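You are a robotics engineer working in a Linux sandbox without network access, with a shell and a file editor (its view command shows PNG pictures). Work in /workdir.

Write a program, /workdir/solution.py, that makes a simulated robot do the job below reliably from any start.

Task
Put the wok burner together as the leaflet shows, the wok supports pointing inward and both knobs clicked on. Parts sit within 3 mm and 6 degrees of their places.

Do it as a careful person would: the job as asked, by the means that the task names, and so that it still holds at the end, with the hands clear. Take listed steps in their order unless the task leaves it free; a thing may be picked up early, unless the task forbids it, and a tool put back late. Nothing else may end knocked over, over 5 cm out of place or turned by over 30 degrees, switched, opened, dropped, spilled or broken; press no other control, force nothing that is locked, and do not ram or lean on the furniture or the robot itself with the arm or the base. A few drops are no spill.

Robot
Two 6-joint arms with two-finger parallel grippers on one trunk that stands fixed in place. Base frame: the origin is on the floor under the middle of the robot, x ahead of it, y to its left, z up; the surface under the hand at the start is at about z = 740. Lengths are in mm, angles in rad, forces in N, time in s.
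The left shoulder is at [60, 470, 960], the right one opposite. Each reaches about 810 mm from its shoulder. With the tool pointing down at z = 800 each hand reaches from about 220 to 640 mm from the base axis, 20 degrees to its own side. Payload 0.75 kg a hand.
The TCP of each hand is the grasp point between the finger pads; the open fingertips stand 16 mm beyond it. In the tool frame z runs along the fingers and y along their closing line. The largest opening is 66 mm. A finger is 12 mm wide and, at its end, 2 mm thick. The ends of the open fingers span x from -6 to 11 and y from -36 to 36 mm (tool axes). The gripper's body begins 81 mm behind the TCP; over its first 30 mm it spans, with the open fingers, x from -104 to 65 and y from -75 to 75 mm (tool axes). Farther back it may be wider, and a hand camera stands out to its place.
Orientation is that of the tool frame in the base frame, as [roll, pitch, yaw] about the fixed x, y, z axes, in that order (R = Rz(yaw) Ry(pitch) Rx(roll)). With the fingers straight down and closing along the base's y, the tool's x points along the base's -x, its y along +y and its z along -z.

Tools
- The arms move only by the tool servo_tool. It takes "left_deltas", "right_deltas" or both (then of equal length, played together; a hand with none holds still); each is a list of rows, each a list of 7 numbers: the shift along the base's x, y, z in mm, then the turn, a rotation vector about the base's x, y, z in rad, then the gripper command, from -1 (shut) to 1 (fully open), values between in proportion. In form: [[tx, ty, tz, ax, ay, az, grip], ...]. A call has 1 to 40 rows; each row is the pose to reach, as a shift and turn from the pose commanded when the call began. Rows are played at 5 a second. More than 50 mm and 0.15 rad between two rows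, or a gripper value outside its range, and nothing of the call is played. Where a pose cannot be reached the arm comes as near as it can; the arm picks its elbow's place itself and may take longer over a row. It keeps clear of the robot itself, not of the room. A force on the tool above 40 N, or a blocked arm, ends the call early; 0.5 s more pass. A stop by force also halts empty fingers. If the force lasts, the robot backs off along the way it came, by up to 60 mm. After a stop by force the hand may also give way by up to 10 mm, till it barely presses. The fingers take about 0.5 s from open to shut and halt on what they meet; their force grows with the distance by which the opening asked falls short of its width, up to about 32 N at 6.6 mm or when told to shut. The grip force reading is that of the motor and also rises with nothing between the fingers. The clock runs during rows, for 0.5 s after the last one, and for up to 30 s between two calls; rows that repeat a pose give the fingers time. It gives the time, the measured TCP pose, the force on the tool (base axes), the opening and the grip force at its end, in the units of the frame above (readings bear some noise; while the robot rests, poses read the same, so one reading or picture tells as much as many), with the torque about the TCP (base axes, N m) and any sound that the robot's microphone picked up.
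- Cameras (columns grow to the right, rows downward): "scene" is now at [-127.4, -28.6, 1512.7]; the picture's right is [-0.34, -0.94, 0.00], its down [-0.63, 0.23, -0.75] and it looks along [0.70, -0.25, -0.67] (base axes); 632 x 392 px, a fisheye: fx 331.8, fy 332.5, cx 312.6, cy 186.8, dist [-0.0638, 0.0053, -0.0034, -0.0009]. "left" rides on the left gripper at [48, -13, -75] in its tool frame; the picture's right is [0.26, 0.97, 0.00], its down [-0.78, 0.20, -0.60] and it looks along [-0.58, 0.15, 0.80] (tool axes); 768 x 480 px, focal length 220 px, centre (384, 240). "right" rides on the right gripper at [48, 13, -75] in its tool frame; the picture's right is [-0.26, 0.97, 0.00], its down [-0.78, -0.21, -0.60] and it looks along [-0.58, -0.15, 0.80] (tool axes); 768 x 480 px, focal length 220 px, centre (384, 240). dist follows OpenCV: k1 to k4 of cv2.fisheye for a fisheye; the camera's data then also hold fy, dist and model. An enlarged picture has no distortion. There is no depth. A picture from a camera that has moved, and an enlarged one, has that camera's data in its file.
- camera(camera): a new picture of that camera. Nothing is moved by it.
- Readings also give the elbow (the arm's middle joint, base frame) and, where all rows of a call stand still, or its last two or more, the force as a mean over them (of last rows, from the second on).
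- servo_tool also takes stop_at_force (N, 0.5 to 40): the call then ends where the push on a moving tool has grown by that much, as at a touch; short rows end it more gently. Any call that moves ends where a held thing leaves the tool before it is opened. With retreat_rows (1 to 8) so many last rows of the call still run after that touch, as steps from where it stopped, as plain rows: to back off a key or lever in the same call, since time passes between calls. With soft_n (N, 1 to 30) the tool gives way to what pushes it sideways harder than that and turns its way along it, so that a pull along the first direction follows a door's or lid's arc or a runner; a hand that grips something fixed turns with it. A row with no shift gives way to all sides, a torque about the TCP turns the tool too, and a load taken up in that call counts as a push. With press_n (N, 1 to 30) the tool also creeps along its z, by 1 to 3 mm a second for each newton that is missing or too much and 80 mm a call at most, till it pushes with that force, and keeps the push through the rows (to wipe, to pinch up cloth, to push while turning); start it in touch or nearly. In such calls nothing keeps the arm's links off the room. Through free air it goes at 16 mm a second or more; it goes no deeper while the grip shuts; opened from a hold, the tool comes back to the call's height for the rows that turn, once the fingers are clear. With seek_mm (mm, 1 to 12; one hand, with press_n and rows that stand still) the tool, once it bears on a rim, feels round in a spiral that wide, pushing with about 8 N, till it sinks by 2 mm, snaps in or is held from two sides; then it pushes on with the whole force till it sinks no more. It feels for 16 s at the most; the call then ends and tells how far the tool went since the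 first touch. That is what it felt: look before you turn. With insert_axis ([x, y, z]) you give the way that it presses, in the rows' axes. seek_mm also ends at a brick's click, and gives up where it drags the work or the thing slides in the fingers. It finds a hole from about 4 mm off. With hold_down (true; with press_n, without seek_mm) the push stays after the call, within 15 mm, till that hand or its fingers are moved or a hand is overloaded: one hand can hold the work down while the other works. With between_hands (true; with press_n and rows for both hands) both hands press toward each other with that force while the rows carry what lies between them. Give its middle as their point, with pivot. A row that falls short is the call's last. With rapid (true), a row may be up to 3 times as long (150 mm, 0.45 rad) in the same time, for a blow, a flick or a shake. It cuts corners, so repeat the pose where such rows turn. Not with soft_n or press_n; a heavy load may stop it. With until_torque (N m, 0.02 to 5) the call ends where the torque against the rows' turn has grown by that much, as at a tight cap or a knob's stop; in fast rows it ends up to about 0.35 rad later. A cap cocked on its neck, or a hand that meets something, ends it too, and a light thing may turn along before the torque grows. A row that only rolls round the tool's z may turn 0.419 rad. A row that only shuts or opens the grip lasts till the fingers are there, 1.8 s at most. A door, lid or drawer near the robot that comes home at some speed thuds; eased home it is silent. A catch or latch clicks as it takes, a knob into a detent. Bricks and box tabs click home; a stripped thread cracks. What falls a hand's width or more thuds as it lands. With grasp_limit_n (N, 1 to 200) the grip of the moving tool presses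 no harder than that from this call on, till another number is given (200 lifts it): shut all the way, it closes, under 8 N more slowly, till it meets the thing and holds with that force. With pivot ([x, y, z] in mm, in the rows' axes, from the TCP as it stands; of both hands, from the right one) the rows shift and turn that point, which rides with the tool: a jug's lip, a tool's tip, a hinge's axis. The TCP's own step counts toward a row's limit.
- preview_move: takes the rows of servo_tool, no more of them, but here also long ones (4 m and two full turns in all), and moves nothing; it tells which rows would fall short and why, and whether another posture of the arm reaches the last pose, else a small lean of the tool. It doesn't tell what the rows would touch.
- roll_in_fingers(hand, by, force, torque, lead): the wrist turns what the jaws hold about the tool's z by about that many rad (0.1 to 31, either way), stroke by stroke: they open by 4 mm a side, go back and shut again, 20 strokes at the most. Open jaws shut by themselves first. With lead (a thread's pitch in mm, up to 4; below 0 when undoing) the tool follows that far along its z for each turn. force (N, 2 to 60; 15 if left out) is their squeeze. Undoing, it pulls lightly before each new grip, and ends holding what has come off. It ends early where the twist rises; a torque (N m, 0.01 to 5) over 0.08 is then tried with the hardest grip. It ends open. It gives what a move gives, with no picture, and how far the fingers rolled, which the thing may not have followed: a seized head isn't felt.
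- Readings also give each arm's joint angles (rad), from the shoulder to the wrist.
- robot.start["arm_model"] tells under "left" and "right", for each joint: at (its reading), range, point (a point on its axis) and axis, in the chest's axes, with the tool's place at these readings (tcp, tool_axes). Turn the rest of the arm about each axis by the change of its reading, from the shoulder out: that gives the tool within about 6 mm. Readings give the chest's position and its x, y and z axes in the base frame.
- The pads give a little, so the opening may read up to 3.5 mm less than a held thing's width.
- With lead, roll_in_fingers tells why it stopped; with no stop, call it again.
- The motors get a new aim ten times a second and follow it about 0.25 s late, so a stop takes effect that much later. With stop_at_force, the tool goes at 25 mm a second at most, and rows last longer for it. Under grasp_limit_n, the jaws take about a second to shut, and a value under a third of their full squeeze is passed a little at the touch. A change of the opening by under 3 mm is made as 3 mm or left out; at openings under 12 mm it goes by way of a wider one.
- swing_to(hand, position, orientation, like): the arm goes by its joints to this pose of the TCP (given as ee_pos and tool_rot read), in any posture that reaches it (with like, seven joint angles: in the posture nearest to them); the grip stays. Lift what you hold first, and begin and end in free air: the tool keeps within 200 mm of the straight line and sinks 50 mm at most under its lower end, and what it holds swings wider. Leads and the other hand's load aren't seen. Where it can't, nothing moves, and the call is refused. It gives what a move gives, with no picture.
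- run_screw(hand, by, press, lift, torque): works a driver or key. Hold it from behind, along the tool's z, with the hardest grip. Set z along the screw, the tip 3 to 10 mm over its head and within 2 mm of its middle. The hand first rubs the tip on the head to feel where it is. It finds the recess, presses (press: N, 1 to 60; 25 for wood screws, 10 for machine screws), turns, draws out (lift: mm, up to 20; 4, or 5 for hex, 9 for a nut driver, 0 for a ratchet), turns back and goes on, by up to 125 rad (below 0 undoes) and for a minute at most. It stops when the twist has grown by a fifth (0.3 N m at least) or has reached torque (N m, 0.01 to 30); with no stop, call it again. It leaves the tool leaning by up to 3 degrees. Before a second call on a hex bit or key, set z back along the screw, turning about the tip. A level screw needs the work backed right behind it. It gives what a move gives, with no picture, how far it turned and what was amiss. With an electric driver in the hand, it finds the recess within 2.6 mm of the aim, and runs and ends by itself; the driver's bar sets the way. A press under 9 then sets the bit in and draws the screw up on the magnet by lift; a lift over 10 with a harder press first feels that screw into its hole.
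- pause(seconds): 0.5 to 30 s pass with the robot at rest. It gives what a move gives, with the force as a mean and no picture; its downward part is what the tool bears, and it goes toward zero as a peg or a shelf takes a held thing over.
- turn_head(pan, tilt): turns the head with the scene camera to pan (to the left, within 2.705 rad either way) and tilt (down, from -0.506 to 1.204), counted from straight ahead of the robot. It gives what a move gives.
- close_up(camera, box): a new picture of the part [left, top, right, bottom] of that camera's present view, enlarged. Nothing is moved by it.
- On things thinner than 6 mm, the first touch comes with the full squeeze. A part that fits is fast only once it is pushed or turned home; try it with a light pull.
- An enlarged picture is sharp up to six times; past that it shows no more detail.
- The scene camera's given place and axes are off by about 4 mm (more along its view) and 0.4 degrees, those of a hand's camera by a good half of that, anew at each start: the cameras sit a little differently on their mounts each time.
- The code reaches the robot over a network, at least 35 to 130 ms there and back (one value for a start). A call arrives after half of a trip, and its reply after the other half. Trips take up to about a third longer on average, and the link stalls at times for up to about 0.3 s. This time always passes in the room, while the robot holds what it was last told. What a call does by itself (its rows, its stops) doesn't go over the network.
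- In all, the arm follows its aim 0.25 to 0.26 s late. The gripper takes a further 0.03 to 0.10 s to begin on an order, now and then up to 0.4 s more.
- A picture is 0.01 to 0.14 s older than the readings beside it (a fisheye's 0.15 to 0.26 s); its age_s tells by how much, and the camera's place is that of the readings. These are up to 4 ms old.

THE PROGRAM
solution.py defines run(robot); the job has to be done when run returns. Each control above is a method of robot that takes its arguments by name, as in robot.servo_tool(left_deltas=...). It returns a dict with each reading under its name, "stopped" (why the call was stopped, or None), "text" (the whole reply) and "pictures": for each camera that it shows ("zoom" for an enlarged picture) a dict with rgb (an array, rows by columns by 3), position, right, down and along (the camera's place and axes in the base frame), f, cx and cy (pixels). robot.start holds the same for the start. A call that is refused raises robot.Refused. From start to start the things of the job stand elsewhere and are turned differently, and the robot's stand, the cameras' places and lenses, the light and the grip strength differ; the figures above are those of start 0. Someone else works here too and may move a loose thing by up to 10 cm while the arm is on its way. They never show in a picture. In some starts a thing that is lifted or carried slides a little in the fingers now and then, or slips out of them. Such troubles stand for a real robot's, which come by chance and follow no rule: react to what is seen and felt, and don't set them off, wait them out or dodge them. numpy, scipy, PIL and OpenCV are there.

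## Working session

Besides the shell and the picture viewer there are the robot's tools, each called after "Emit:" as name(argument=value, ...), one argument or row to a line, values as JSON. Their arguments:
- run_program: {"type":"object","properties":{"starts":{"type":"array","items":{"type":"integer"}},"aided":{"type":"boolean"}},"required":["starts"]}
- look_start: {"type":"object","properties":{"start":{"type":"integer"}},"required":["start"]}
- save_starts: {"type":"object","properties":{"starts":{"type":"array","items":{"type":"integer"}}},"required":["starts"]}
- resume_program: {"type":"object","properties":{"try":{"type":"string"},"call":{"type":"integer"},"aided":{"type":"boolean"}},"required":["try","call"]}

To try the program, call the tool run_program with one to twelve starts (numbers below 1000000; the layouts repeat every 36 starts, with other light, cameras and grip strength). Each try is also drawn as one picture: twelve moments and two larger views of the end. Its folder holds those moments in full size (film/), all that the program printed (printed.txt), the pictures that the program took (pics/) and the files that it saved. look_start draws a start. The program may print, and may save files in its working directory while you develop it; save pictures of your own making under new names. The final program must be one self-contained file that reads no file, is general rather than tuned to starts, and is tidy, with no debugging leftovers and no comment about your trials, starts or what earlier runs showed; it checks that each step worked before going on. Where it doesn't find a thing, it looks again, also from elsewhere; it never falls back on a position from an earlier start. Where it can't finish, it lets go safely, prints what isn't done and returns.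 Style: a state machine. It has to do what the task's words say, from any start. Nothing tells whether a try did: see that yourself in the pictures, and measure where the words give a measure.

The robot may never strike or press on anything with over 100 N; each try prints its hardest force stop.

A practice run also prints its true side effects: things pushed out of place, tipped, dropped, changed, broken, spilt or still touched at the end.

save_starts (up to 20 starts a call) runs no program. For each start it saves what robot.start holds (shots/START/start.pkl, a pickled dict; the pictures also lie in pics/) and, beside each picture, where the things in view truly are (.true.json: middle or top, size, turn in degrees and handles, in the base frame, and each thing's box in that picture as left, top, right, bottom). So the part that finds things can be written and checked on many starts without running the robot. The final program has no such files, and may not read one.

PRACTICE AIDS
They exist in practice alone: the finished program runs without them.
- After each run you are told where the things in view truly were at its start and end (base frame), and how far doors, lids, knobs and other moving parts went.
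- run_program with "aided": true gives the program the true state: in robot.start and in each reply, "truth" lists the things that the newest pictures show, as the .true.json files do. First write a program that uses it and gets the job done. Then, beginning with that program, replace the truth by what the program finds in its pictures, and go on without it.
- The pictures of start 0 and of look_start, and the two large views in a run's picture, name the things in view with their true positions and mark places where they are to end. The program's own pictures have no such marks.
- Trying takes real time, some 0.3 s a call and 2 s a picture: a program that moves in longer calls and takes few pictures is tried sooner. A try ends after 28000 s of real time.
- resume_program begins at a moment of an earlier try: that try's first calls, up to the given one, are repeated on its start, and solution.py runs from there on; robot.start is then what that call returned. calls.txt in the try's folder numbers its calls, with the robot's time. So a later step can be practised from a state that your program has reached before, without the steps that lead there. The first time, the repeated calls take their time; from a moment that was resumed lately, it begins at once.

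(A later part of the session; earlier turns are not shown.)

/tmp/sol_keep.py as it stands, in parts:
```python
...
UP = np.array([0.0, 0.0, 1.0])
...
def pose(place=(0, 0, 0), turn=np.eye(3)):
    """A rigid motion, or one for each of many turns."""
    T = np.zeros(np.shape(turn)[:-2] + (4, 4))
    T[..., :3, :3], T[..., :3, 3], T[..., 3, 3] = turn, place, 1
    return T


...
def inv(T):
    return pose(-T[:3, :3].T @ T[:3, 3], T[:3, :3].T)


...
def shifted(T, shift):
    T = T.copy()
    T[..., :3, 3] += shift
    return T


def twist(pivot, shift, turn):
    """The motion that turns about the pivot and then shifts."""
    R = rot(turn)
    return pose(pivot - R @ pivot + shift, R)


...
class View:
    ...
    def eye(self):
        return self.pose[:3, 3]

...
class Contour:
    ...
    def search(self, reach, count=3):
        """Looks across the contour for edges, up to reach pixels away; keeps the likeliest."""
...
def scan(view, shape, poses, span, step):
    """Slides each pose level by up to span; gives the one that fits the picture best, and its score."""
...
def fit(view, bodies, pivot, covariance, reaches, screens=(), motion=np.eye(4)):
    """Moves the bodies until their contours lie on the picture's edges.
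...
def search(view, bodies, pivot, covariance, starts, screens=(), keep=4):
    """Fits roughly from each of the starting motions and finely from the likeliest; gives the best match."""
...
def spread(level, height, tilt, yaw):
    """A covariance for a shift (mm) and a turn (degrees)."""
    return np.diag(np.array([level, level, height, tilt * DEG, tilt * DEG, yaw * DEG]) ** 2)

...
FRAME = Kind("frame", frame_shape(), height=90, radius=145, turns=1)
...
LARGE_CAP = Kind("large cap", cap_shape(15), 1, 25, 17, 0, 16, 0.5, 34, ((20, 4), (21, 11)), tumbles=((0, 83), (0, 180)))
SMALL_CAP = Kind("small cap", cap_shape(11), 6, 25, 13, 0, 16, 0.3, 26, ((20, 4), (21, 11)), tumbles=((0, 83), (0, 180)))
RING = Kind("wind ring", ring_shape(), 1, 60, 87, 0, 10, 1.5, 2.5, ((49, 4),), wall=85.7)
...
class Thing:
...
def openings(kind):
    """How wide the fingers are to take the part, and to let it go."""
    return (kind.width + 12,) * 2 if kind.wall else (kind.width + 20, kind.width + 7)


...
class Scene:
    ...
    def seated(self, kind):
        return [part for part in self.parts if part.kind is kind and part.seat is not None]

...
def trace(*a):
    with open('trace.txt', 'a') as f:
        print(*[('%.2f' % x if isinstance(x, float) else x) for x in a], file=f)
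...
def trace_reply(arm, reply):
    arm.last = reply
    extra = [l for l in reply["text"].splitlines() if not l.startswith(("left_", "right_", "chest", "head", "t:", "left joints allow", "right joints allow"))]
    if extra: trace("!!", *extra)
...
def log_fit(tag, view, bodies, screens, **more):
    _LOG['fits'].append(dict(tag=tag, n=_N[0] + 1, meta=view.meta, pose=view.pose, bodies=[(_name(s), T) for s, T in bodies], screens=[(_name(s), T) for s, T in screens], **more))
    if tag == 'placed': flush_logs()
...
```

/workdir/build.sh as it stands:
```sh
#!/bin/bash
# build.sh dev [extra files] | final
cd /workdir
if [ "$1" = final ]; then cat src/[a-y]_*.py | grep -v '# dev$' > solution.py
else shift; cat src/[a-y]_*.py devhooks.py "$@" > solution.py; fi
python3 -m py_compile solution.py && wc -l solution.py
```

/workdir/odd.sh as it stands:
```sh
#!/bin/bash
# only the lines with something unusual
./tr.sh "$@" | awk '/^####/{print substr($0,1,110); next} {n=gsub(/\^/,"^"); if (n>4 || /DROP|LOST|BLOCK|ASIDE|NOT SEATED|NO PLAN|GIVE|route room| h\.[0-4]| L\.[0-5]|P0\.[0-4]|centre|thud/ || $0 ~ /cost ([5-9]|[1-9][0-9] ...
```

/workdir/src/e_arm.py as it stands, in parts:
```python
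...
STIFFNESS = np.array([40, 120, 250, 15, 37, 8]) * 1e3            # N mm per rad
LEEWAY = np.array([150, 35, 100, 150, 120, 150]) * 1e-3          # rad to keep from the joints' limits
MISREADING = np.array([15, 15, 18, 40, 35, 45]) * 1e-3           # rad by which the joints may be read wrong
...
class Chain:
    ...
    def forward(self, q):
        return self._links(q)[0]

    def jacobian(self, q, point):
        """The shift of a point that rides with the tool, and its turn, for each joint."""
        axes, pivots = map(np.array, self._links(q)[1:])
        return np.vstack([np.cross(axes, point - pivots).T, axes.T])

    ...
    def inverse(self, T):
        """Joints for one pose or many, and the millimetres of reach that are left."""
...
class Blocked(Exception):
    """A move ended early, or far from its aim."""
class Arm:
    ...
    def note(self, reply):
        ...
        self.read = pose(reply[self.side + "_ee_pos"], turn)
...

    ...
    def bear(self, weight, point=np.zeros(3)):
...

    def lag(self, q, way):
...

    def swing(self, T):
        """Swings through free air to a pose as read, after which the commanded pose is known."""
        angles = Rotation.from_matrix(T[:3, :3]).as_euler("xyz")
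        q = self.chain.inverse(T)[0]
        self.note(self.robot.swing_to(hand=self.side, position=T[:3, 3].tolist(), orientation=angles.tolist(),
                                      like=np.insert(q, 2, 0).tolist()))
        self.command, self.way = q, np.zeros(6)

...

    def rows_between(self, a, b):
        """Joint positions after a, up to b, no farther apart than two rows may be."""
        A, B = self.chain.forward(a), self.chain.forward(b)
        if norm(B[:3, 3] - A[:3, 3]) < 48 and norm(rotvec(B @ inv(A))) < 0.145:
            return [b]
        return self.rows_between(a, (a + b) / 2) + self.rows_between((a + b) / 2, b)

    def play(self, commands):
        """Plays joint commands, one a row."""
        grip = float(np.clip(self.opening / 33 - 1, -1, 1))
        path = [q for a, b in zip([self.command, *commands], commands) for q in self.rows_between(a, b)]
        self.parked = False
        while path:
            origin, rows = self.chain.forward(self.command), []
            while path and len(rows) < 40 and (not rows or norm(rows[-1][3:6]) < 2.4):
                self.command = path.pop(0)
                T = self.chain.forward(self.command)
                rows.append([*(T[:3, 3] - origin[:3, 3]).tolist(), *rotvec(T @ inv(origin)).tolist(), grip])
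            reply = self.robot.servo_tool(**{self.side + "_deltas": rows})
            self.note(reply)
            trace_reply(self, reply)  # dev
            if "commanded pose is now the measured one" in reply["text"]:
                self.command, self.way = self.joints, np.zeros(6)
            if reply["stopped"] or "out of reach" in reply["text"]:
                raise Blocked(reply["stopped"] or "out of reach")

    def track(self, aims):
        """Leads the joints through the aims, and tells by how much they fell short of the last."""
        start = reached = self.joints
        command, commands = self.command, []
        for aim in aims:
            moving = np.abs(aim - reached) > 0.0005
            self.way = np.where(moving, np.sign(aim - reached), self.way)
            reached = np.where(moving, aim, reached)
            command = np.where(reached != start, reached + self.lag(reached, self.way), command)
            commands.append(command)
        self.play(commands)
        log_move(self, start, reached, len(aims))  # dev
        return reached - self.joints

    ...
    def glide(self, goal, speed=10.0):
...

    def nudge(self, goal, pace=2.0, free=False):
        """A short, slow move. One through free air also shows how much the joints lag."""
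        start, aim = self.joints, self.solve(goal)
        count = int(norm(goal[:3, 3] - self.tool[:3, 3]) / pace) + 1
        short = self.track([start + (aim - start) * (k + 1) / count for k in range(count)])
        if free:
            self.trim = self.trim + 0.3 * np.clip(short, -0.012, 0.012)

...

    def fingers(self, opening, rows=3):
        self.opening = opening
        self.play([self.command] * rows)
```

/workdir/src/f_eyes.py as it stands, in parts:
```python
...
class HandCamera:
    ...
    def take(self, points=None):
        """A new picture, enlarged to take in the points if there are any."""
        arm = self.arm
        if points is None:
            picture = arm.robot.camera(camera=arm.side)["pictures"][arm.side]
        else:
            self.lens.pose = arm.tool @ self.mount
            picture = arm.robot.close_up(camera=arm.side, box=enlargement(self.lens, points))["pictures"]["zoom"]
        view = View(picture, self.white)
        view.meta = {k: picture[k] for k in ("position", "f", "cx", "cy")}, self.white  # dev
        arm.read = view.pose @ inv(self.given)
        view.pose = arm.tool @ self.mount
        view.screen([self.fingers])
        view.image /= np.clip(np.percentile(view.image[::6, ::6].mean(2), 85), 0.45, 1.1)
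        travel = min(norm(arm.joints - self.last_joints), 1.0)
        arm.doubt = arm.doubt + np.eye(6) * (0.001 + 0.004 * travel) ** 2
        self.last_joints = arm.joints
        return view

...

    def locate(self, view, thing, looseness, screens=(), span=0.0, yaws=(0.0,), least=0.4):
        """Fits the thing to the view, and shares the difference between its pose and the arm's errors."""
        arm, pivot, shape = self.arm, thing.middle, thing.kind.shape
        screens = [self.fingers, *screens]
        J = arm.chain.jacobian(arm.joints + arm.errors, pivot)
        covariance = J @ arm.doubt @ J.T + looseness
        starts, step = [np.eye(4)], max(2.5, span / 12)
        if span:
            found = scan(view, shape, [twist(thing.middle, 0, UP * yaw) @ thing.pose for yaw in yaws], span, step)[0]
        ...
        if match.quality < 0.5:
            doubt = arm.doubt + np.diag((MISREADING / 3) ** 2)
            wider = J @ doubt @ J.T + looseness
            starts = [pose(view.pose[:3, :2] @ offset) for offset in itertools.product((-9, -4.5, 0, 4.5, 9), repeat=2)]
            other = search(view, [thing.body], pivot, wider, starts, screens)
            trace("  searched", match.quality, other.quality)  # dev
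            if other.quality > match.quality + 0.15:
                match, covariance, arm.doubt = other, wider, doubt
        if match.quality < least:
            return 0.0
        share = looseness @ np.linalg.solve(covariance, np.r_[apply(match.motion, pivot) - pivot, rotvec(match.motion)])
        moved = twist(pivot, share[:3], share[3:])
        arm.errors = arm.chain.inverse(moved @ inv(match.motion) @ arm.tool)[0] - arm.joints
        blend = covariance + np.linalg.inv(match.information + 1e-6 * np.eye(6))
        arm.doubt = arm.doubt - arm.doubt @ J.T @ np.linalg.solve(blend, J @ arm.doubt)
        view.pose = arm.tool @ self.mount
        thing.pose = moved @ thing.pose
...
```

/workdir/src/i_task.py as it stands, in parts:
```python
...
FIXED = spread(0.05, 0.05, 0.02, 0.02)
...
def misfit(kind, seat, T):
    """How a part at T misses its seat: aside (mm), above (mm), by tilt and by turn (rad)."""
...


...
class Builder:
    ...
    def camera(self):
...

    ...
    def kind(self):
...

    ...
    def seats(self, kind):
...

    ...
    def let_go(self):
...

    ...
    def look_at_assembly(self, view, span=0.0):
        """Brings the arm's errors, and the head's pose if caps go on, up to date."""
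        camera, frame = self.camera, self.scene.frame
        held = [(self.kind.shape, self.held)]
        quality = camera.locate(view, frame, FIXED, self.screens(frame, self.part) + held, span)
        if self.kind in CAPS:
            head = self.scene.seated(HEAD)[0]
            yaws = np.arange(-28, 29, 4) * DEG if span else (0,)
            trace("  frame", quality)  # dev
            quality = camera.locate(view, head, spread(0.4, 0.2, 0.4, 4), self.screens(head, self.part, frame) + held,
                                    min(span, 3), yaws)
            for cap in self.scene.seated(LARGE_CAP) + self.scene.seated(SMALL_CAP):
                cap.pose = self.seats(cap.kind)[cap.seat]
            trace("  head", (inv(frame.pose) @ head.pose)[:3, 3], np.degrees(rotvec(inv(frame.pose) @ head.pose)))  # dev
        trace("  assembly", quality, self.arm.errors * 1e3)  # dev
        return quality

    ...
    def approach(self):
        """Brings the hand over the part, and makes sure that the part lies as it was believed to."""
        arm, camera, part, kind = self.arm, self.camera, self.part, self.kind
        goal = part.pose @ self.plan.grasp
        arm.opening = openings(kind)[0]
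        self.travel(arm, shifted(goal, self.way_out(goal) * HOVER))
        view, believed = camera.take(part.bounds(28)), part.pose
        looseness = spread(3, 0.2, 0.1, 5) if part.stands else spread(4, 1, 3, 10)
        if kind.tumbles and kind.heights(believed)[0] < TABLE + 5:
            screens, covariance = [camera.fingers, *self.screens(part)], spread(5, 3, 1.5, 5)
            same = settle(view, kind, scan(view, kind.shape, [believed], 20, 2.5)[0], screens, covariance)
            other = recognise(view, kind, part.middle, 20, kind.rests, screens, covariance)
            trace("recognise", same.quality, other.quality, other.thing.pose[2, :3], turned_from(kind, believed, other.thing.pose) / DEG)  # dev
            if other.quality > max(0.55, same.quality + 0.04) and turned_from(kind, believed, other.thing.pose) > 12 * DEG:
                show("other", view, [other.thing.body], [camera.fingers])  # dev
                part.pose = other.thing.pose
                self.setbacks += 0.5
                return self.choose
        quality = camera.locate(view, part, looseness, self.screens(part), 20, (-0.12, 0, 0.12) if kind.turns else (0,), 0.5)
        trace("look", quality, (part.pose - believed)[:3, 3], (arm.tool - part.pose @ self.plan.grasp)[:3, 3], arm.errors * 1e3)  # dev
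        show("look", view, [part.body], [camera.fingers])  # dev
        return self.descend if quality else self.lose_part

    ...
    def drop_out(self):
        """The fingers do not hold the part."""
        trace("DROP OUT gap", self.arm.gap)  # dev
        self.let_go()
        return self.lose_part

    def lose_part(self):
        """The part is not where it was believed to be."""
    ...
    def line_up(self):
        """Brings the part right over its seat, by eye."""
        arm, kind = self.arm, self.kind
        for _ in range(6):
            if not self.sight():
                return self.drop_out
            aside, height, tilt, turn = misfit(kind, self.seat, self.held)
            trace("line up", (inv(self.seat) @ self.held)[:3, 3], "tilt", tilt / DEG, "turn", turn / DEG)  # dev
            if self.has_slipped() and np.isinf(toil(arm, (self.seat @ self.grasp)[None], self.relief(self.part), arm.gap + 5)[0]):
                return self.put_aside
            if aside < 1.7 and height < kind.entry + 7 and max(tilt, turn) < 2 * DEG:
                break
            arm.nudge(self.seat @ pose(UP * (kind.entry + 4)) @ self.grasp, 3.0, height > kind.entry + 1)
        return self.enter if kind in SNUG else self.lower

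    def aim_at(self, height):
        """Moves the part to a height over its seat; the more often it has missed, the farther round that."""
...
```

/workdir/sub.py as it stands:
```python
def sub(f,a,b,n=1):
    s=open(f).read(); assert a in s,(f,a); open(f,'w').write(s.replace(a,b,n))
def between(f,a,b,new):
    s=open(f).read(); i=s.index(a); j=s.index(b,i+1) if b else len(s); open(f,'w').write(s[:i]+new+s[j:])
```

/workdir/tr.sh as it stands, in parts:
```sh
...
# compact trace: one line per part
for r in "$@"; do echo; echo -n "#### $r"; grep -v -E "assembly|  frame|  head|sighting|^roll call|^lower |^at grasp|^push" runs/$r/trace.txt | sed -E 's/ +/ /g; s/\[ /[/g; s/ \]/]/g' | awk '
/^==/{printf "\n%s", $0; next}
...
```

```bash
cd /workdir && cat > ed.py <<'E'
from sub import *
f='src/e_arm.py'
sub(f,'''LEEWAY =''','''UNSTRAINED = np.array([1, 0.3, 0.5, 1, 1, 1])                    # the share of the friction that may stay wound up
LEEWAY =''')
between(f,'''    def swing(self, T):''','''    def rows_between''','''    def heed(self, reply):
        """Takes in the reply to a move."""
        self.note(reply)
        trace_reply(self, reply)  # dev
        if "commanded pose is now the measured one" in reply["text"]:
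            self.command, self.way = self.joints, np.zeros(6)
        if reply["stopped"] or "out of reach" in reply["text"]:
            raise Blocked(reply["stopped"] or "out of reach")

    def swing(self, T):
        """Swings through free air to a pose as read, after which the commanded pose is known."""
        angles = Rotation.from_matrix(T[:3, :3]).as_euler("xyz")
        q = self.chain.inverse(T)[0]
        reply = self.robot.swing_to(hand=self.side, position=T[:3, 3].tolist(), orientation=angles.tolist(),
                                    like=np.insert(q, 2, 0).tolist())
        self.command, self.way = q, np.zeros(6)
        self.heed(reply)

    def swing_home(self):
        self.swing(self.home)
        self.parked = True

    def retreat(self):
        """Rises clear of whatever has stopped it. Short of its aim it knows its command only roughly, till it swings."""
        self.shunned.append(self.joints)
        self.trim, self.doubt = np.zeros(6), self.doubt + np.diag((MISREADING / 3) ** 2)
        if self.flipped:
            return self.swing(self.home)
        with contextlib.suppress(Blocked):
            self.glide(shifted(self.tool, UP * 60), 8.0)
        try:
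            self.swing(self.chain.forward(self.joints - [0, 0.06, 0, 0, 0, 0]))
        except self.robot.Refused:
            self.swing(self.home)

''')
between(f,'''            reply = self.robot.servo_tool(**{self.side + "_deltas": rows})''','''    def track(''','''            self.heed(self.robot.servo_tool(**{self.side + "_deltas": rows}))

''')
sub(f,'''            self.trim = self.trim + 0.3 * np.clip(short, -0.012, 0.012)''','''            self.trim = np.clip(self.trim + 0.3 * np.clip(short, -0.012, 0.012), -0.008, 0.008)''')
sub(f,'''    def fingers(self, opening, rows=3):''','''    def ease(self):
        """Takes any push off the tool, without moving it."""
        q = self.joints
        self.play([np.clip(self.command, q + self.lag(q, -UNSTRAINED), q + self.lag(q, UNSTRAINED))])

    def fingers(self, opening, rows=3):''')

f='src/f_eyes.py'
between(f,'''    def locate(''','''        if match.quality < least:''','''    def locate(self, view, thing, looseness, screens=(), span=0.0, yaws=(0.0,), least=0.4, riders=()):
        """Fits the thing, with any that ride on it, and shares the difference between its pose and the arm's errors."""
        arm, pivot, shape = self.arm, thing.middle, thing.kind.shape
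        bodies, screens = [thing.body, *(rider.body for rider in riders)], [self.fingers, *screens]
        J = arm.chain.jacobian(arm.joints + arm.errors, pivot)
        covariance = J @ arm.doubt @ J.T + looseness
        starts, step = [np.eye(4)], max(2.5, span / 12)
        if span:
            found = scan(view, shape, [twist(thing.middle, 0, UP * yaw) @ thing.pose for yaw in yaws], span, step)[0]
            starts.append(found @ inv(thing.pose))
        log_fit("locate", view, bodies, screens, pivot=pivot, covariance=covariance, motion=starts[-1], step=step)  # dev
        match = max((fit(view, bodies, pivot, covariance, (2 * step, step, 1.2, 0.8), screens, start)
                     for start in starts), key=lambda match: match.quality)
        glimpse = thing.kind is FRAME and match.count < 80          # a single rail would fit in many places
        if match.quality < 0.5 and not glimpse:
            doubt = arm.doubt + np.diag((MISREADING / 3) ** 2)
            wider = J @ doubt @ J.T + looseness
            starts = [pose(view.pose[:3, :2] @ offset) for offset in itertools.product((-9, -4.5, 0, 4.5, 9), repeat=2)]
            other = search(view, bodies, pivot, wider, starts, screens)
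            trace("  searched", match.quality, other.quality)  # dev
            if other.quality > match.quality + 0.15:
                match, covariance, arm.doubt = other, wider, doubt
''')

f='src/i_task.py'
sub(f,'''        arm = self.arm
        arm.fingers(max(openings(self.kind)[1], arm.gap + 7))
        arm.bear(0.0)
        self.grasp = None
''','''        arm, self.grasp = self.arm, None
        arm.bear(0.0)
        with contextlib.suppress(Blocked):
            arm.ease()
        arm.fingers(max(openings(self.kind)[1], arm.gap + 7))
''')
sub(f,'''        held = [(self.kind.shape, self.held)]
        quality = camera.locate(view, frame, FIXED, self.screens(frame, self.part) + held, span)
''','''        held, quality = [(self.kind.shape, self.held)], 0.0
        if self.kind is RING:             # it hides most of the frame
            crown = Thing(LARGE_CAP, self.seats(LARGE_CAP)[0])
            quality = camera.locate(view, crown, spread(0.7, 0.4, 0.3, 1), held, span, riders=self.scene.seated(SMALL_CAP))
            trace("  crown", quality, (crown.pose - self.seats(LARGE_CAP)[0])[:3, 3])  # dev
        quality = max(quality, camera.locate(view, frame, FIXED, self.screens(frame, self.part) + held, span))
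''')
sub(f,'''        quality = camera.locate(view, part, looseness, self.screens(part), 20, (-0.12, 0, 0.12) if kind.turns else (0,), 0.5)
''','''        quality = camera.locate(view, part, looseness, self.screens(part), 20, (-0.12, 0, 0.12) if kind.turns else (0,),
                                0.38 if kind.shape.faint else 0.5)
''')
sub(f,'''        trace("DROP OUT gap", self.arm.gap)  # dev
        self.let_go()
''','''        trace("DROP OUT gap", self.arm.gap)  # dev
        if self.plan.seat is not None and self.grasp is not None and misfit(self.kind, self.seat, self.held)[0] < 8:
            return self.release           # it may have dropped into place
        self.let_go()
''')
sub(f,'''            arm.nudge(self.seat @ pose(UP * (kind.entry + 4)) @ self.grasp, 3.0, height > kind.entry + 1)
''','''            arm.nudge(self.seat @ pose(UP * (kind.entry + 4)) @ self.grasp, 3.0, height > kind.entry + 1)
        if aside > 4 or height > kind.entry + 11:
            raise Blocked("not lined up")
''')
E
python3 ed.py && sed -i 's/assembly|  frame|  head|/assembly|  frame|  head|  crown|/' tr.sh && sed -n '/def descend/,/def grip/p' src/i_task.py
```

```text
    def descend(self):
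        """Comes down to just above the part, looks again, and goes on till the fingers are round it."""
        arm, camera, part = self.arm, self.camera, self.part
        goal = part.pose @ self.plan.grasp
        way_out = self.way_out(goal)
        arm.glide(shifted(goal, way_out * min(part.kind.heights(part.pose)[1] + 22 - goal[2, 3], HOVER)))
        view = camera.take(part.bounds(8))
        before = part.pose  # dev
        quality = camera.locate(view, part, spread(0.3, 0.2, 0.1, 0.5) if part.stands else spread(0.5, 0.5, 1, 2), self.screens(part))
        trace("look", quality, (part.pose - before)[:3, 3], (arm.tool - part.pose @ self.plan.grasp)[:3, 3], arm.errors * 1e3)  # dev
        show("look", view, [part.body], [camera.fingers])  # dev
        if not quality:
            arm.glide(shifted(arm.tool, UP * 20))
            return self.lose_part
        goal = part.pose @ self.plan.grasp
        arm.glide(shifted(goal, way_out * 2))
        for _ in range(3):
            if norm(apply(arm.tool, PINCH) - apply(goal, PINCH)) < (1.8 if part.stands else 1.2):
                break
            arm.nudge(goal, free=True)
        trace("at grasp", (inv(goal) @ arm.tool)[:3, 3])  # dev
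        return self.grip

    def grip(self):
```

```bash
cd /workdir && sed -i 's/0.38 if kind.shape.faint else 0.5/0.4 if kind.shape.faint else 0.5/' src/i_task.py && ./build.sh dev && python3 -m pyflakes solution.py 2>/dev/null | head
```

```text
2173 solution.py
```

Emit:
run_program(
  starts=[3,13,17,18,16,0,6,7],
)

```text
start 3: the program ran to its end; ended at 740 s after 517 calls; force stops 0; side effects: none; picture: runs/028_start3/film.png
truly, at the start (base frame, mm): enamel drip pan middle [619.0, -253.0, 749.0], turned -83.0 degrees; burner head middle [412.0, 225.0, 767.0], turned -101.0 degrees; small flame cap middle [465.0, -354.0, 752.0], turned -138.0 degrees; small flame cap middle [488.0, -523.0, 752.0], turned 156.0 degrees; small flame cap middle [436.0, -254.0, 752.0], turned -112.0 degrees; small flame cap middle [365.0, -191.0, 752.0], turned -2.0 degrees; small flame cap middle [392.0, -374.0, 752.0], turned 18.0 degrees; small flame cap middle [317.0, -49.0, 752.0], turned -55.0 degrees; large flame cap middle [416.0, -488.0, 752.0], turned 150.0 degrees; wind ring middle [593.0, 213.0, 770.0], turned -102.0 degrees; wok support middle [551.0, -435.0, 757.0], turned -94.0 degrees; wok support middle [665.0, -409.0, 757.0], turned 20.0 degrees; wok support middle [395.0, 380.0, 757.0], turned -133.0 degrees; wok support middle [488.0, 381.0, 757.0], turned 107.0 degrees; red valve knob middle [388.0, 102.0, 751.0], turned -8.0 degrees; black valve knob middle [647.0, 406.0, 751.0], turned -121.0 degrees
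truly, at the end (base frame, mm): enamel drip pan middle [507.0, -45.0, 773.0], turned -62.0 degrees; burner head middle [505.0, -45.0, 794.0], turned -151.0 degrees; small flame cap middle [466.0, -21.0, 818.0], turned -46.0 degrees; small flame cap middle [545.0, -68.0, 818.0], turned -121.0 degrees; small flame cap middle [506.0, 1.0, 818.0], turned -16.0 degrees; small flame cap middle [505.0, -91.0, 818.0], turned 77.0 degrees; small flame cap middle [465.0, -67.0, 818.0], turned 144.0 degrees; small flame cap middle [546.0, -22.0, 818.0], turned -143.0 degrees; large flame cap middle [506.0, -45.0, 818.0], turned -91.0 degrees; wind ring middle [505.0, -45.0, 794.0], turned -62.0 degrees; wok support middle [434.0, -118.0, 827.0], turned -135.0 degrees; wok support middle [579.0, -117.0, 827.0], turned -45.0 degrees; wok support middle [579.0, 28.0, 827.0], turned 44.0 degrees; wok support middle [433.0, 28.0, 827.0], turned 135.0 degrees; red valve knob middle [382.0, -11.0, 782.0], turned 38.0 degrees; black valve knob middle [382.0, -79.0, 782.0], turned -135.0 degrees

start 13: the program ran to its end; ended at 913 s after 624 calls; force stops 0; side effects: none; picture: runs/028_start13/film.png
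truly, at the start (base frame, mm): enamel drip pan middle [641.0, -319.0, 749.0], turned -104.0 degrees; burner head middle [480.0, 120.0, 767.0], turned -81.0 degrees; small flame cap middle [496.0, -307.0, 752.0], turned 115.0 degrees; small flame cap middle [422.0, -411.0, 752.0], turned 37.0 degrees; small flame cap middle [482.0, -550.0, 752.0], turned -163.0 degrees; small flame cap middle [530.0, -455.0, 752.0], turned -141.0 degrees; small flame cap middle [406.0, -339.0, 752.0], turned -67.0 degrees; small flame cap middle [389.0, -530.0, 752.0], turned 156.0 degrees; large flame cap middle [417.0, -273.0, 752.0], turned 90.0 degrees; wind ring middle [649.0, 122.0, 770.0], turned -176.0 degrees; wok support middle [606.0, -496.0, 757.0], turned -26.0 degrees; wok support middle [735.0, -556.0, 757.0], turned 88.0 degrees; wok support middle [452.0, 356.0, 757.0], turned -111.0 degrees; wok support middle [367.0, 114.0, 757.0], turned 96.0 degrees; red valve knob middle [590.0, 363.0, 751.0], turned -31.0 degrees; black valve knob middle [475.0, 235.0, 751.0], turned -102.0 degrees
truly, at the end (base frame, mm): enamel drip pan middle [557.0, -95.0, 773.0], turned -74.0 degrees; burner head middle [557.0, -95.0, 794.0], turned -152.0 degrees; small flame cap middle [597.0, -73.0, 818.0], turned 63.0 degrees; small flame cap middle [518.0, -70.0, 818.0], turned -20.0 degrees; small flame cap middle [558.0, -49.0, 818.0], turned -161.0 degrees; small flame cap middle [596.0, -119.0, 818.0], turned -138.0 degrees; small flame cap middle [517.0, -116.0, 818.0], turned -125.0 degrees; small flame cap middle [556.0, -141.0, 818.0], turned 139.0 degrees; large flame cap middle [556.0, -95.0, 818.0], turned 38.0 degrees; wind ring middle [556.0, -95.0, 794.0], turned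 128.0 degrees; wok support middle [629.0, -168.0, 827.0], turned -44.0 degrees; wok support middle [629.0, -22.0, 827.0], turned 45.0 degrees; wok support middle [484.0, -168.0, 827.0], turned -135.0 degrees; wok support middle [483.0, -22.0, 827.0], turned 135.0 degrees; red valve knob middle [432.0, -61.0, 782.0], turned -21.0 degrees; black valve knob middle [432.0, -129.0, 782.0], turned -41.0 degrees

start 17: the program ran to its end; ended at 801 s after 571 calls; force stops 0; side effects: none; picture: runs/028_start17/film.png
truly, at the start (base frame, mm): enamel drip pan middle [483.0, -382.0, 749.0], turned -90.0 degrees; burner head middle [280.0, 92.0, 767.0], turned -94.0 degrees; small flame cap middle [291.0, -4.0, 752.0], turned -87.0 degrees; small flame cap middle [356.0, -618.0, 752.0], turned -124.0 degrees; small flame cap middle [351.0, -551.0, 752.0], turned -69.0 degrees; small flame cap middle [432.0, -495.0, 752.0], turned 56.0 degrees; small flame cap middle [501.0, -538.0, 752.0], turned 106.0 degrees; small flame cap middle [355.0, -317.0, 752.0], turned -69.0 degrees; large flame cap middle [209.0, -250.0, 752.0], turned -141.0 degrees; wind ring middle [474.0, 108.0, 770.0], turned 90.0 degrees; wok support middle [232.0, -503.0, 757.0], turned 128.0 degrees; wok support middle [334.0, -414.0, 757.0], turned -90.0 degrees; wok support middle [666.0, 267.0, 757.0], turned 137.0 degrees; wok support middle [477.0, 321.0, 757.0], turned 173.0 degrees; red valve knob middle [278.0, 230.0, 751.0], turned 139.0 degrees; black valve knob middle [260.0, 320.0, 751.0], turned 36.0 degrees
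truly, at the end (base frame, mm): enamel drip pan middle [406.0, -144.0, 773.0], turned -71.0 degrees; burner head middle [406.0, -145.0, 794.0], turned -91.0 degrees; small flame cap middle [407.0, -99.0, 818.0], turned -4.0 degrees; small flame cap middle [405.0, -191.0, 818.0], turned -52.0 degrees; small flame cap middle [367.0, -168.0, 818.0], turned -11.0 degrees; small flame cap middle [367.0, -122.0, 818.0], turned 60.0 degrees; small flame cap middle [446.0, -168.0, 818.0], turned 119.0 degrees; small flame cap middle [446.0, -122.0, 818.0], turned -55.0 degrees; large flame cap middle [406.0, -145.0, 818.0], turned 64.0 degrees; wind ring middle [407.0, -145.0, 794.0], turned 48.0 degrees; wok support middle [333.0, -218.0, 827.0], turned -135.0 degrees; wok support middle [479.0, -72.0, 827.0], turned 45.0 degrees; wok support middle [334.0, -71.0, 827.0], turned 137.0 degrees; wok support middle [479.0, -218.0, 827.0], turned -45.0 degrees; red valve knob middle [282.0, -111.0, 782.0], turned -95.0 degrees; black valve knob middle [282.0, -179.0, 782.0], turned 11.0 degrees

start 18: the program ran to its end; ended at 904 s after 645 calls; force stops 0; side effects: none; picture: runs/028_start18/film.png
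truly, at the start (base frame, mm): enamel drip pan middle [501.0, -368.0, 749.0], turned -87.0 degrees; burner head middle [302.0, 129.0, 767.0], turned -159.0 degrees; small flame cap middle [280.0, -298.0, 752.0], turned -50.0 degrees; small flame cap middle [262.0, -447.0, 752.0], turned -175.0 degrees; small flame cap middle [276.0, -539.0, 752.0], turned 157.0 degrees; small flame cap middle [230.0, -507.0, 752.0], turned -180.0 degrees; small flame cap middle [577.0, -104.0, 752.0], turned 45.0 degrees; small flame cap middle [335.0, -492.0, 752.0], turned -18.0 degrees; large flame cap middle [422.0, -594.0, 752.0], turned 71.0 degrees; wind ring middle [504.0, 65.0, 770.0], turned -89.0 degrees; wok support middle [254.0, -625.0, 757.0], turned 63.0 degrees; wok support middle [632.0, -496.0, 757.0], turned -156.0 degrees; wok support middle [606.0, 218.0, 757.0], turned 84.0 degrees; wok support middle [440.0, 323.0, 757.0], turned 41.0 degrees; red valve knob middle [319.0, 232.0, 751.0], turned 74.0 degrees; black valve knob middle [260.0, 283.0, 751.0], turned -65.0 degrees
truly, at the end (base frame, mm): enamel drip pan middle [408.0, -145.0, 773.0], turned -44.0 degrees; burner head middle [407.0, -145.0, 794.0], turned 150.0 degrees; small flame cap middle [447.0, -168.0, 818.0], turned -86.0 degrees; small flame cap middle [447.0, -122.0, 818.0], turned -170.0 degrees; small flame cap middle [408.0, -191.0, 818.0], turned -82.0 degrees; small flame cap middle [407.0, -99.0, 818.0], turned -79.0 degrees; small flame cap middle [367.0, -122.0, 819.0], turned -59.0 degrees; small flame cap middle [368.0, -168.0, 819.0], turned 31.0 degrees; large flame cap middle [407.0, -145.0, 818.0], turned 131.0 degrees; wind ring middle [406.0, -144.0, 794.0], turned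 -137.0 degrees; wok support middle [481.0, -217.0, 827.0], turned -45.0 degrees; wok support middle [480.0, -71.0, 827.0], turned 46.0 degrees; wok support middle [333.0, -72.0, 827.0], turned 136.0 degrees; wok support middle [335.0, -218.0, 827.0], turned -135.0 degrees; red valve knob middle [283.0, -112.0, 782.0], turned -169.0 degrees; black valve knob middle [283.0, -180.0, 782.0], turned -171.0 degrees

start 16: the program ran to its end; ended at 804 s after 573 calls; force stops 1, the hardest at 40 N; side effects: none; picture: runs/028_start16/film.png
truly, at the start (base frame, mm): enamel drip pan middle [567.0, -321.0, 749.0], turned -90.0 degrees; burner head middle [394.0, 150.0, 767.0], turned -87.0 degrees; small flame cap middle [708.0, -254.0, 752.0], turned -91.0 degrees; small flame cap middle [414.0, -263.0, 752.0], turned -51.0 degrees; small flame cap middle [422.0, -375.0, 752.0], turned -113.0 degrees; small flame cap middle [369.0, -483.0, 752.0], turned 56.0 degrees; small flame cap middle [352.0, -273.0, 752.0], turned 111.0 degrees; small flame cap middle [677.0, -314.0, 752.0], turned -105.0 degrees; large flame cap middle [543.0, -583.0, 752.0], turned -35.0 degrees; wind ring middle [578.0, 155.0, 770.0], turned -105.0 degrees; wok support middle [461.0, -533.0, 757.0], turned 35.0 degrees; wok support middle [740.0, -449.0, 757.0], turned 119.0 degrees; wok support middle [728.0, 314.0, 757.0], turned -37.0 degrees; wok support middle [484.0, 391.0, 757.0], turned -94.0 degrees; red valve knob middle [411.0, 350.0, 751.0], turned 142.0 degrees; black valve knob middle [583.0, 325.0, 751.0], turned -123.0 degrees
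truly, at the end (base frame, mm): enamel drip pan middle [505.0, -95.0, 773.0], turned -60.0 degrees; burner head middle [506.0, -95.0, 794.0], turned -150.0 degrees; small flame cap middle [466.0, -119.0, 818.0], turned -96.0 degrees; small flame cap middle [546.0, -72.0, 818.0], turned -106.0 degrees; small flame cap middle [506.0, -49.0, 818.0], turned -143.0 degrees; small flame cap middle [505.0, -141.0, 818.0], turned -3.0 degrees; small flame cap middle [465.0, -73.0, 818.0], turned 25.0 degrees; small flame cap middle [545.0, -118.0, 818.0], turned -114.0 degrees; large flame cap middle [506.0, -95.0, 818.0], turned 79.0 degrees; wind ring middle [505.0, -95.0, 794.0], turned -165.0 degrees; wok support middle [578.0, -168.0, 827.0], turned -45.0 degrees; wok support middle [433.0, -167.0, 827.0], turned -135.0 degrees; wok support middle [579.0, -22.0, 827.0], turned 45.0 degrees; wok support middle [434.0, -22.0, 827.0], turned 135.0 degrees; red valve knob middle [382.0, -61.0, 782.0], turned -158.0 degrees; black valve knob middle [382.0, -129.0, 782.0], turned -113.0 degrees

start 0: the program ran to its end; ended at 805 s after 558 calls; force stops 0; side effects: none; picture: runs/028_start0/film.png
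truly, at the start (base frame, mm): enamel drip pan middle [580.0, -329.0, 749.0], turned -90.0 degrees; burner head middle [332.0, 133.0, 767.0], turned 15.0 degrees; small flame cap middle [426.0, -544.0, 752.0], turned -106.0 degrees; small flame cap middle [303.0, -438.0, 752.0], turned 82.0 degrees; small flame cap middle [429.0, -325.0, 752.0], turned 56.0 degrees; small flame cap middle [345.0, -287.0, 752.0], turned 47.0 degrees; small flame cap middle [285.0, 10.0, 752.0], turned 23.0 degrees; small flame cap middle [582.0, -549.0, 752.0], turned -107.0 degrees; large flame cap middle [302.0, -364.0, 752.0], turned -17.0 degrees; wind ring middle [512.0, 157.0, 770.0], turned 174.0 degrees; wok support middle [482.0, -468.0, 757.0], turned 119.0 degrees; wok support middle [713.0, -384.0, 757.0], turned -79.0 degrees; wok support middle [700.0, 264.0, 757.0], turned -141.0 degrees; wok support middle [393.0, 356.0, 757.0], turned 103.0 degrees; red valve knob middle [358.0, 268.0, 751.0], turned -78.0 degrees; black valve knob middle [302.0, 342.0, 751.0], turned -91.0 degrees
truly, at the end (base frame, mm): enamel drip pan middle [456.0, -94.0, 773.0], turned -62.0 degrees; burner head middle [456.0, -95.0, 794.0], turned -31.0 degrees; small flame cap middle [456.0, -50.0, 818.0], turned 18.0 degrees; small flame cap middle [415.0, -118.0, 818.0], turned 13.0 degrees; small flame cap middle [496.0, -73.0, 818.0], turned 10.0 degrees; small flame cap middle [455.0, -142.0, 818.0], turned 69.0 degrees; small flame cap middle [416.0, -72.0, 818.0], turned -40.0 degrees; small flame cap middle [495.0, -119.0, 818.0], turned -83.0 degrees; large flame cap middle [455.0, -96.0, 818.0], turned -78.0 degrees; wind ring middle [456.0, -94.0, 794.0], turned 99.0 degrees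; wok support middle [529.0, -22.0, 827.0], turned 45.0 degrees; wok support middle [384.0, -168.0, 827.0], turned -136.0 degrees; wok support middle [529.0, -168.0, 827.0], turned -45.0 degrees; wok support middle [384.0, -22.0, 827.0], turned 135.0 degrees; red valve knob middle [332.0, -61.0, 782.0], turned -7.0 degrees; black valve knob middle [332.0, -129.0, 782.0], turned -40.0 degrees

start 6: the program ran to its end; ended at 722 s after 531 calls; force stops 0; side effects: none; picture: runs/028_start6/film.png
truly, at the start (base frame, mm): enamel drip pan middle [537.0, -312.0, 749.0], turned -169.0 degrees; burner head middle [322.0, 97.0, 767.0], turned -83.0 degrees; small flame cap middle [379.0, -319.0, 752.0], turned 99.0 degrees; small flame cap middle [509.0, -467.0, 752.0], turned -130.0 degrees; small flame cap middle [502.0, -567.0, 752.0], turned 12.0 degrees; small flame cap middle [305.0, -428.0, 752.0], turned 110.0 degrees; small flame cap middle [621.0, -143.0, 752.0], turned 2.0 degrees; small flame cap middle [336.0, -251.0, 752.0], turned -132.0 degrees; large flame cap middle [368.0, -381.0, 752.0], turned 14.0 degrees; wind ring middle [556.0, 118.0, 770.0], turned -91.0 degrees; wok support middle [717.0, -549.0, 757.0], turned 105.0 degrees; wok support middle [600.0, -502.0, 757.0], turned 10.0 degrees; wok support middle [651.0, 309.0, 757.0], turned 173.0 degrees; wok support middle [282.0, 294.0, 757.0], turned 58.0 degrees; red valve knob middle [430.0, 131.0, 751.0], turned -64.0 degrees; black valve knob middle [387.0, 297.0, 751.0], turned 170.0 degrees
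truly, at the end (base frame, mm): enamel drip pan middle [456.0, -94.0, 773.0], turned -153.0 degrees; burner head middle [456.0, -95.0, 794.0], turned -149.0 degrees; small flame cap middle [416.0, -72.0, 818.0], turned 139.0 degrees; small flame cap middle [496.0, -117.0, 818.0], turned -127.0 degrees; small flame cap middle [496.0, -71.0, 818.0], turned 131.0 degrees; small flame cap middle [456.0, -141.0, 818.0], turned 170.0 degrees; small flame cap middle [417.0, -119.0, 818.0], turned 20.0 degrees; small flame cap middle [455.0, -49.0, 818.0], turned 164.0 degrees; large flame cap middle [456.0, -94.0, 818.0], turned 45.0 degrees; wind ring middle [455.0, -95.0, 794.0], turned -147.0 degrees; wok support middle [383.0, -167.0, 827.0], turned -135.0 degrees; wok support middle [529.0, -22.0, 827.0], turned 45.0 degrees; wok support middle [384.0, -22.0, 827.0], turned 135.0 degrees; wok support middle [529.0, -167.0, 827.0], turned -45.0 degrees; red valve knob middle [332.0, -61.0, 782.0], turned -69.0 degrees; black valve knob middle [332.0, -129.0, 782.0], turned 55.0 degrees

start 7: the program ran to its end; ended at 850 s after 592 calls; force stops 0; side effects: none; picture: runs/028_start7/film.png
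truly, at the start (base frame, mm): enamel drip pan middle [513.0, -298.0, 749.0], turned -93.0 degrees; burner head middle [331.0, 190.0, 767.0], turned -95.0 degrees; small flame cap middle [394.0, -539.0, 752.0], turned 45.0 degrees; small flame cap middle [290.0, -301.0, 752.0], turned 27.0 degrees; small flame cap middle [404.0, -476.0, 752.0], turned -40.0 degrees; small flame cap middle [384.0, -305.0, 752.0], turned -171.0 degrees; small flame cap middle [268.0, -185.0, 752.0], turned 123.0 degrees; small flame cap middle [286.0, -376.0, 752.0], turned 180.0 degrees; large flame cap middle [760.0, -344.0, 752.0], turned -114.0 degrees; wind ring middle [532.0, 151.0, 770.0], turned 91.0 degrees; wok support middle [490.0, -557.0, 757.0], turned 147.0 degrees; wok support middle [655.0, -564.0, 757.0], turned 106.0 degrees; wok support middle [698.0, 220.0, 757.0], turned -165.0 degrees; wok support middle [503.0, 363.0, 757.0], turned -128.0 degrees; red valve knob middle [316.0, 321.0, 751.0], turned 28.0 degrees; black valve knob middle [374.0, 401.0, 751.0], turned 139.0 degrees
truly, at the end (base frame, mm): enamel drip pan middle [457.0, -95.0, 773.0], turned -68.0 degrees; burner head middle [456.0, -96.0, 794.0], turned -151.0 degrees; small flame cap middle [416.0, -72.0, 818.0], turned -6.0 degrees; small flame cap middle [455.0, -142.0, 818.0], turned 40.0 degrees; small flame cap middle [495.0, -73.0, 818.0], turned -107.0 degrees; small flame cap middle [495.0, -119.0, 818.0], turned -137.0 degrees; small flame cap middle [457.0, -50.0, 818.0], turned 48.0 degrees; small flame cap middle [416.0, -118.0, 818.0], turned -155.0 degrees; large flame cap middle [455.0, -96.0, 818.0], turned -180.0 degrees; wind ring middle [455.0, -95.0, 794.0], turned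 64.0 degrees; wok support middle [529.0, -168.0, 827.0], turned -45.0 degrees; wok support middle [384.0, -168.0, 827.0], turned -135.0 degrees; wok support middle [529.0, -22.0, 827.0], turned 45.0 degrees; wok support middle [384.0, -23.0, 827.0], turned 135.0 degrees; red valve knob middle [332.0, -61.0, 782.0], turned 130.0 degrees; black valve knob middle [332.0, -129.0, 782.0], turned -165.0 degrees
```

```bash
cd /workdir && W=600 ./odd.sh $(cd runs; ls -d 028_*); cat runs/028_*/printed.txt; grep -c snap runs/028_*/trace.txt
```

```text
#### 028_start0 | frame .72 459.8 -92.7 .04 | leaflet .52 279. 17.4 -5.71 #1 .83 .90 .82 .81
== wind ring left 522.4 163.8 seat 0 lean 25.00 cost 3.70 L.79 L.82 c0.41 ^ ^ ^ v-1.6,0.3,1. | centre .5 1.6 .8 -0.00 | centre .9 1.4 1. -0.00 | centre .3 .8 1. .00 P0.84 -0.9,0.7,0.5 #101
== wok support right 477.3 -447.4 seat 0 lean 35.00 cost 2.69 L.95 L.98 c0.26 ^ ^ v-0.3,2.3,0.4 | centre -0. 1.8 .8 .36 P0.86 -0.7,1.5,-0.9 #110
== wok support left 692.3 255.9 seat None spot 339.7 47.3 lean 30.00 cost 5.66 L.91 L.95 | set down -0.7 1.1 -0.9
== wok support right 727.7 -407.9 seat 2 lean 45.00 cost 6.24 L.96 L.98 c1.45 ^ ^ v-0.8,0.8,-0.5 P0.82 -0.5,0.4,-0.6 #138
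#### 028_start13 | frame .71 556.9 -100.8 -0.16 | leaflet .50 259. 37.6 -5.96 #1 .85 .80 .90 .89
== small cap right 408.5 -347.8 seat 3 lean 15.00 cost .96 L.00#61 | LOST
== small cap right 372.6 -398.7 seat 4 lean 10.00 cost .95 L.91 L.82 c0.50 h.47#85 ^ h.42#86 ^ h.46#87 v-0.6,-0.6,2.9 P0.75 -0.1,0.3,0.2 #88
== wind ring left 655.9 117.3 seat None spot 489.5 99.4 lean 40.00 cost 16.32 L.81 L.88 | set down 3. 4.3 2.5
== wind ring right 489.5 99.4 seat None spot 648.3 -341. lean 55.00 cost 10.66 L.81 L.90 | set down -0.3 3.9 4.8
== wind ring right 648.3 -341. seat 0 lean 10.00 cost .04 L.81 L.79 c0.01 ^ ^ v1.1,-0.8,0.7 | centre .2 1.7 .7 -0.00 | centre . 1.7 .6 .00 | centre .1 1. .5 -0.00 P0.89 .3,0.3,0.5 #107
== wok support right 742.5 -543.9 seat None spot 436.5 -260.5 lean 45.00 cost 16.24 L.98 L1.00 | set down .5 -1.3 -0.6
== wok support right 436.5 -260.5 seat 0 lean 50.00 cost 7.34 L.97 L.99 c2.11 ^ ^ v1.7,-0.7,0.1 | centre 1. -0.8 . .24 P0.91 .8,-1.,-0.5 #149
== black knob left 478.4 232.4 seat 0 lean 40.00 cost 3.69 L.70 L.58 h.49#160 c1.05 ^ ^ ^ ^ v-0.1,-0.1,6.3 P0.58 .3,0.5,0.3 #167 | !! heard: snap | twists 648.7 -11. 89.8 44.7 647.8 -190.9 90.6 -44.9 467.4 -190.4 91.3 -135.4 467.2 -10.2 83.3 134.8 #168
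#### 028_start16 | frame .89 502.9 -89.5 .01 | leaflet .74 262.3 24.8 4.14 #1 .81 .82 .90 .88
== wok support left 745.8 304.8 seat None spot 402.8 110.4 lean 40.00 cost 11.05 L.99 L.98 | set down .3 -0.4 -0.9
== red knob left 409.5 356.4 seat 0 lean 20.00 cost 1.54 L.87 L.86 c0.03 ^ ^ ^ ^ ^ v-0.2,0.4,4.2 P0.81 -0.1,0.8,1.2 #146 | !! heard: snap
== black knob left 581.4 331.1 seat 0 lean 30.00 cost 2.22 L.81 L.78 c0.62 ^ ^ ^ v0.2,0.3,1.5 P0.56 .4,0.2,-0. #155 | !! heard: snap stops so far: 1, the hardest at 40 N stopped in row 4 (left hand): the force on the tool passed its limit at 40 N; the commanded pose is now the m | BLOCKED press stopped in row 4 (left hand): the force on the tool passed its limit at 40 N | !! stops so far: 1, the hardest at 40 N | !! stops so far: 1, the hardest at 40 N | !! stops so far: 1,
#### 028_start17 | frame .89 414.6 -144.8 -0.13 | leaflet .70 208.7 93.7 -1.45 #1 .83 .87 .90 .87
== small cap right 363.1 -616. seat 4 lean 5.00 cost .31 L.79 L.77 c0.03 h.45#70 ^ h.45#71 ^ v0.,-0.3,1.3 P0.71 -0.1,0.5,0.2 #73
== small cap right 358.4 -549. seat 3 lean 5.00 cost .81 L.76 L.76 c0.50 h.45#78 ^ h.45#79 ^ v-0.2,0.1,1.4 P0.71 .1,-0.2,0.3 #81
== wind ring left 482.9 107.1 seat None spot 307. 55.5 lean 10.00 cost 2.01 L.46#82 L.51 | set down 1.7 -0.7 -0.6
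== wok support right 224. -481.1 seat 2 lean 20.00 cost 7.48 L.95 L.93 c0.08 ^ ^ v-0.9,0.7,0.8 P0.85 -1.,1.2,0.7 #130 | NOT SEATED L.85 L.78 | centre -0.9 .6 .9 1.83 | centre -0.8 .7 1. .34 P0.84 -0.5,0.4,0.5 #135
== black knob right 294.9 35.4 seat 0 lean 5.00 cost .18 L.79 L.66 c0.11 ^ h.52#154 ^ h.53#155 v-0.1,-0.1,1.6 P0.48 -0.1,-0.3,1.1 #156 | !! heard: snap | twists 504.3 -55.4 86. 44.1 325. -234.6 89.6 -135.3 324.8 -54.4 93. 137.4 505.2 -235. 91.1 -44.9 #157
#### 028_start18 | frame .92 400.2 -143.1 .01 | leaflet .43 240.7 -71.7 1.21 #1 .88 .86 .92 .87
== small cap right 327.9 -488.8 seat 4 lean 5.00 cost .54 L.80 L.77 c0.00 h.52#57 ^ h.46#58 ^ v0.,-0.4,1.1 P0.71 .4,-0.2,0.2 #60
== small cap right 269.5 -535.7 seat 5 lean 10.00 cost 1.19 L.00#61 | LOST
== small cap right 304.3 -607. seat 5 lean 5.00 cost .95 L.81 L.76 c0.09 h.46#69 ^ h.49#70 ^ v-0.1,-0.4,1.1 P0.71 -0.1,-0.2,0.2 #72
== wind ring right 332. 56.8 seat 0 lean 10.00 cost .01 L.75 L.83 c0.00 ^ ^ v1.2,1.2,0.3 | centre .8 1.4 .5 -0.00 | centre .3 1.6 .9 .00 | centre -0.5 1.8 1. -0.00 | centre -0.5 1.4 .9 .00 P0.96 -1.,-0.1,0.7 #104
== red knob left 314.7 234.9 seat 0 lean 20.00 cost 3.19 L.87 L.78 c2.70 ^ ^ v-2.9,-0.8,14.4 ^ ^ ^ ^ v-0.4,0.3,7.1 P0.83 .,-0.2,0.9 #155 | !! heard: snap
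== black knob left 255.4 285.3 seat None spot 319.9 36.8 lean 10.00 cost 2.71 L.65 L.60 h.46#158 h.53#159 | set down -0.9 .4 -0.5
== black knob right 319.9 36.8 seat 0 lean 5.00 cost .17 L.75 L.68 c0.15 ^ ^ v-0.7,-0.3,2.6 P0.51 -0.3,0.3,0.6 #167 | !! heard: snap | twists 491.1 -232.7 91.3 -45.1 490.4 -53.3 87.9 44.9 310.5 -233.8 91.1 -135.6 310. -53.9 92.3 139.2 #168 P0.79 -0.1,-0.,0.4 #169 | NOT SEATED L.82 L.77 | centre .3 .5 -0. -0.08 P0.82 .4,0.2,0.1 #173 | twists 491.1 -232.7 91.4 -45.1 490.4 -53.3 87.4 44.9 310.5 -233.8 91.1 -135.6 309.6 -53.3 93.8 135.2 #174
#### 028_start3 | frame .87 506.7 -40.6 -0.00 | leaflet .70 246.5 30.7 -1.07 #1 .88 .87 .87 .79
== small cap right 365.6 -186. seat 5 lean 15.00 cost .41 L.85 L.80 c0.02 ^ ^ h.48#77 ^ ^ v0.1,-0.4,0.2 P0.72 -0.2,-0.2,0.5 #80
== wind ring left 592.9 216.4 seat 0 lean 25.00 cost 1.89 L.70 L.83 c0.28 ^ ^ v0.7,1.4,1. | centre -0.1 .6 .2 -0.00 P0.88 -0.2,0.4,0.4 #97
== wok support left 379. 365.6 seat 0 lean 55.00 cost 7.67 L.97 L.91 c1.16 ^ ^ v-1.2,-1.6,-0.1 | centre -0.1 -1.3 3.8 -0.72 P0.89 -0.3,-1.3,-0.1 #130
#### 028_start6 | frame .92 452.5 -99.4 -0.25 | leaflet .79 235.6 -68.3 -0.32 #1 .84 .87 .89 .85
== small cap right 299.8 -431.6 seat 5 lean 5.00 cost .50 L.85 L.72 h.54#70 c0.03 h.41#72 ^ h.45#73 ^ v-0.3,0.3,1.5 P0.70 -0.2,0.2,0.1 #75
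== wind ring left 553.6 113.7 seat 0 lean 25.00 cost 3.92 L.78 L.85 c0.84 ^ ^ v1.3,-0.8,-0.5 h.54#93 | centre .6 -0.5 1.1 .00 P0.83 -0.6,-0.2,0.4 #94
== wok support left 294.8 311.8 seat None spot 293.1 41.3 lean 5.00 cost 4.45 L.92 L.96 | !! stopped in row 10 (left hand): the held thing left the tool | BLOCKED set_down stopped in row 10 (left hand): the held thing left the tool | DROP OUT gap .00 | LOST #122
== wok support right 340.5 179.1 seat 3 lean 45.00 cost 5.35 L.96 L.99 c0.66 ^ ^ v0.1,-0.1,0.1 P0.90 -0.6,0.5,-0.5 #132
#### 028_start7 | frame .91 458.6 -100.9 -0.04 | leaflet .67 224.3 19. -6.06 #1 .82 .83 .92 .86
== large cap right 766. -352.1 seat 0 lean 45.00 cost 5.56 L.95 L.92 c0.62 ^ ^ v0.2,0.5,1. P0.90 -0.2,0.2,0. #37
== small cap right 293.5 -308.6 seat 5 lean 5.00 cost .31 L.75 L.75 c0.00 h.44#76 ^ h.40#77 ^ v-0.3,-0.4,0.1 P0.71 -0.3,-0.2,0.2 #79
== small cap right 290.1 -384.5 seat 4 lean 5.00 cost .99 L.76 L.77 c0.50 h.37#84 ^ h.44#85 ^ v0.3,-0.,0.7 P0.70 .2,-0.3,0.3 #87
== wok support left 678.8 208.4 seat None spot 418.8 99.1 lean 30.00 cost 7.31 L.95 L.97 | set down 1.6 -1. .4
== red knob left 318.7 315.7 seat 0 lean 15.00 cost 1.54 L.83 L.81 c0.09 ^ ^ ^ ^ v-1.1,-0.2,13.6 ^ ^ ^ v-0.2,1.3,3.3 P0.87 .2,1.1,1.3 #149 | !! heard: snap
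== black knob left 376.7 396.1 seat 0 lean 30.00 cost 2.20 L.59 L.60 c0.21 ^ ^ ^ v-0.5,-3.,13.9 ^ ^ ^ ^ h.49#162 v0.2,1.2,1.7 P0.52 .2,0.8,0.4 #163 | !! heard: snap | twists 369.2 -190.9 91. -135.1 549.5 -190.6 91. -45. 369.1 -11.4 89.2 135.2 549.7 -11.3 82.8 44.6 #164
runs/028_start0/trace.txt:2
runs/028_start13/trace.txt:2
runs/028_start16/trace.txt:2
runs/028_start17/trace.txt:2
runs/028_start18/trace.txt:2
runs/028_start3/trace.txt:2
runs/028_start6/trace.txt:2
runs/028_start7/trace.txt:2
```

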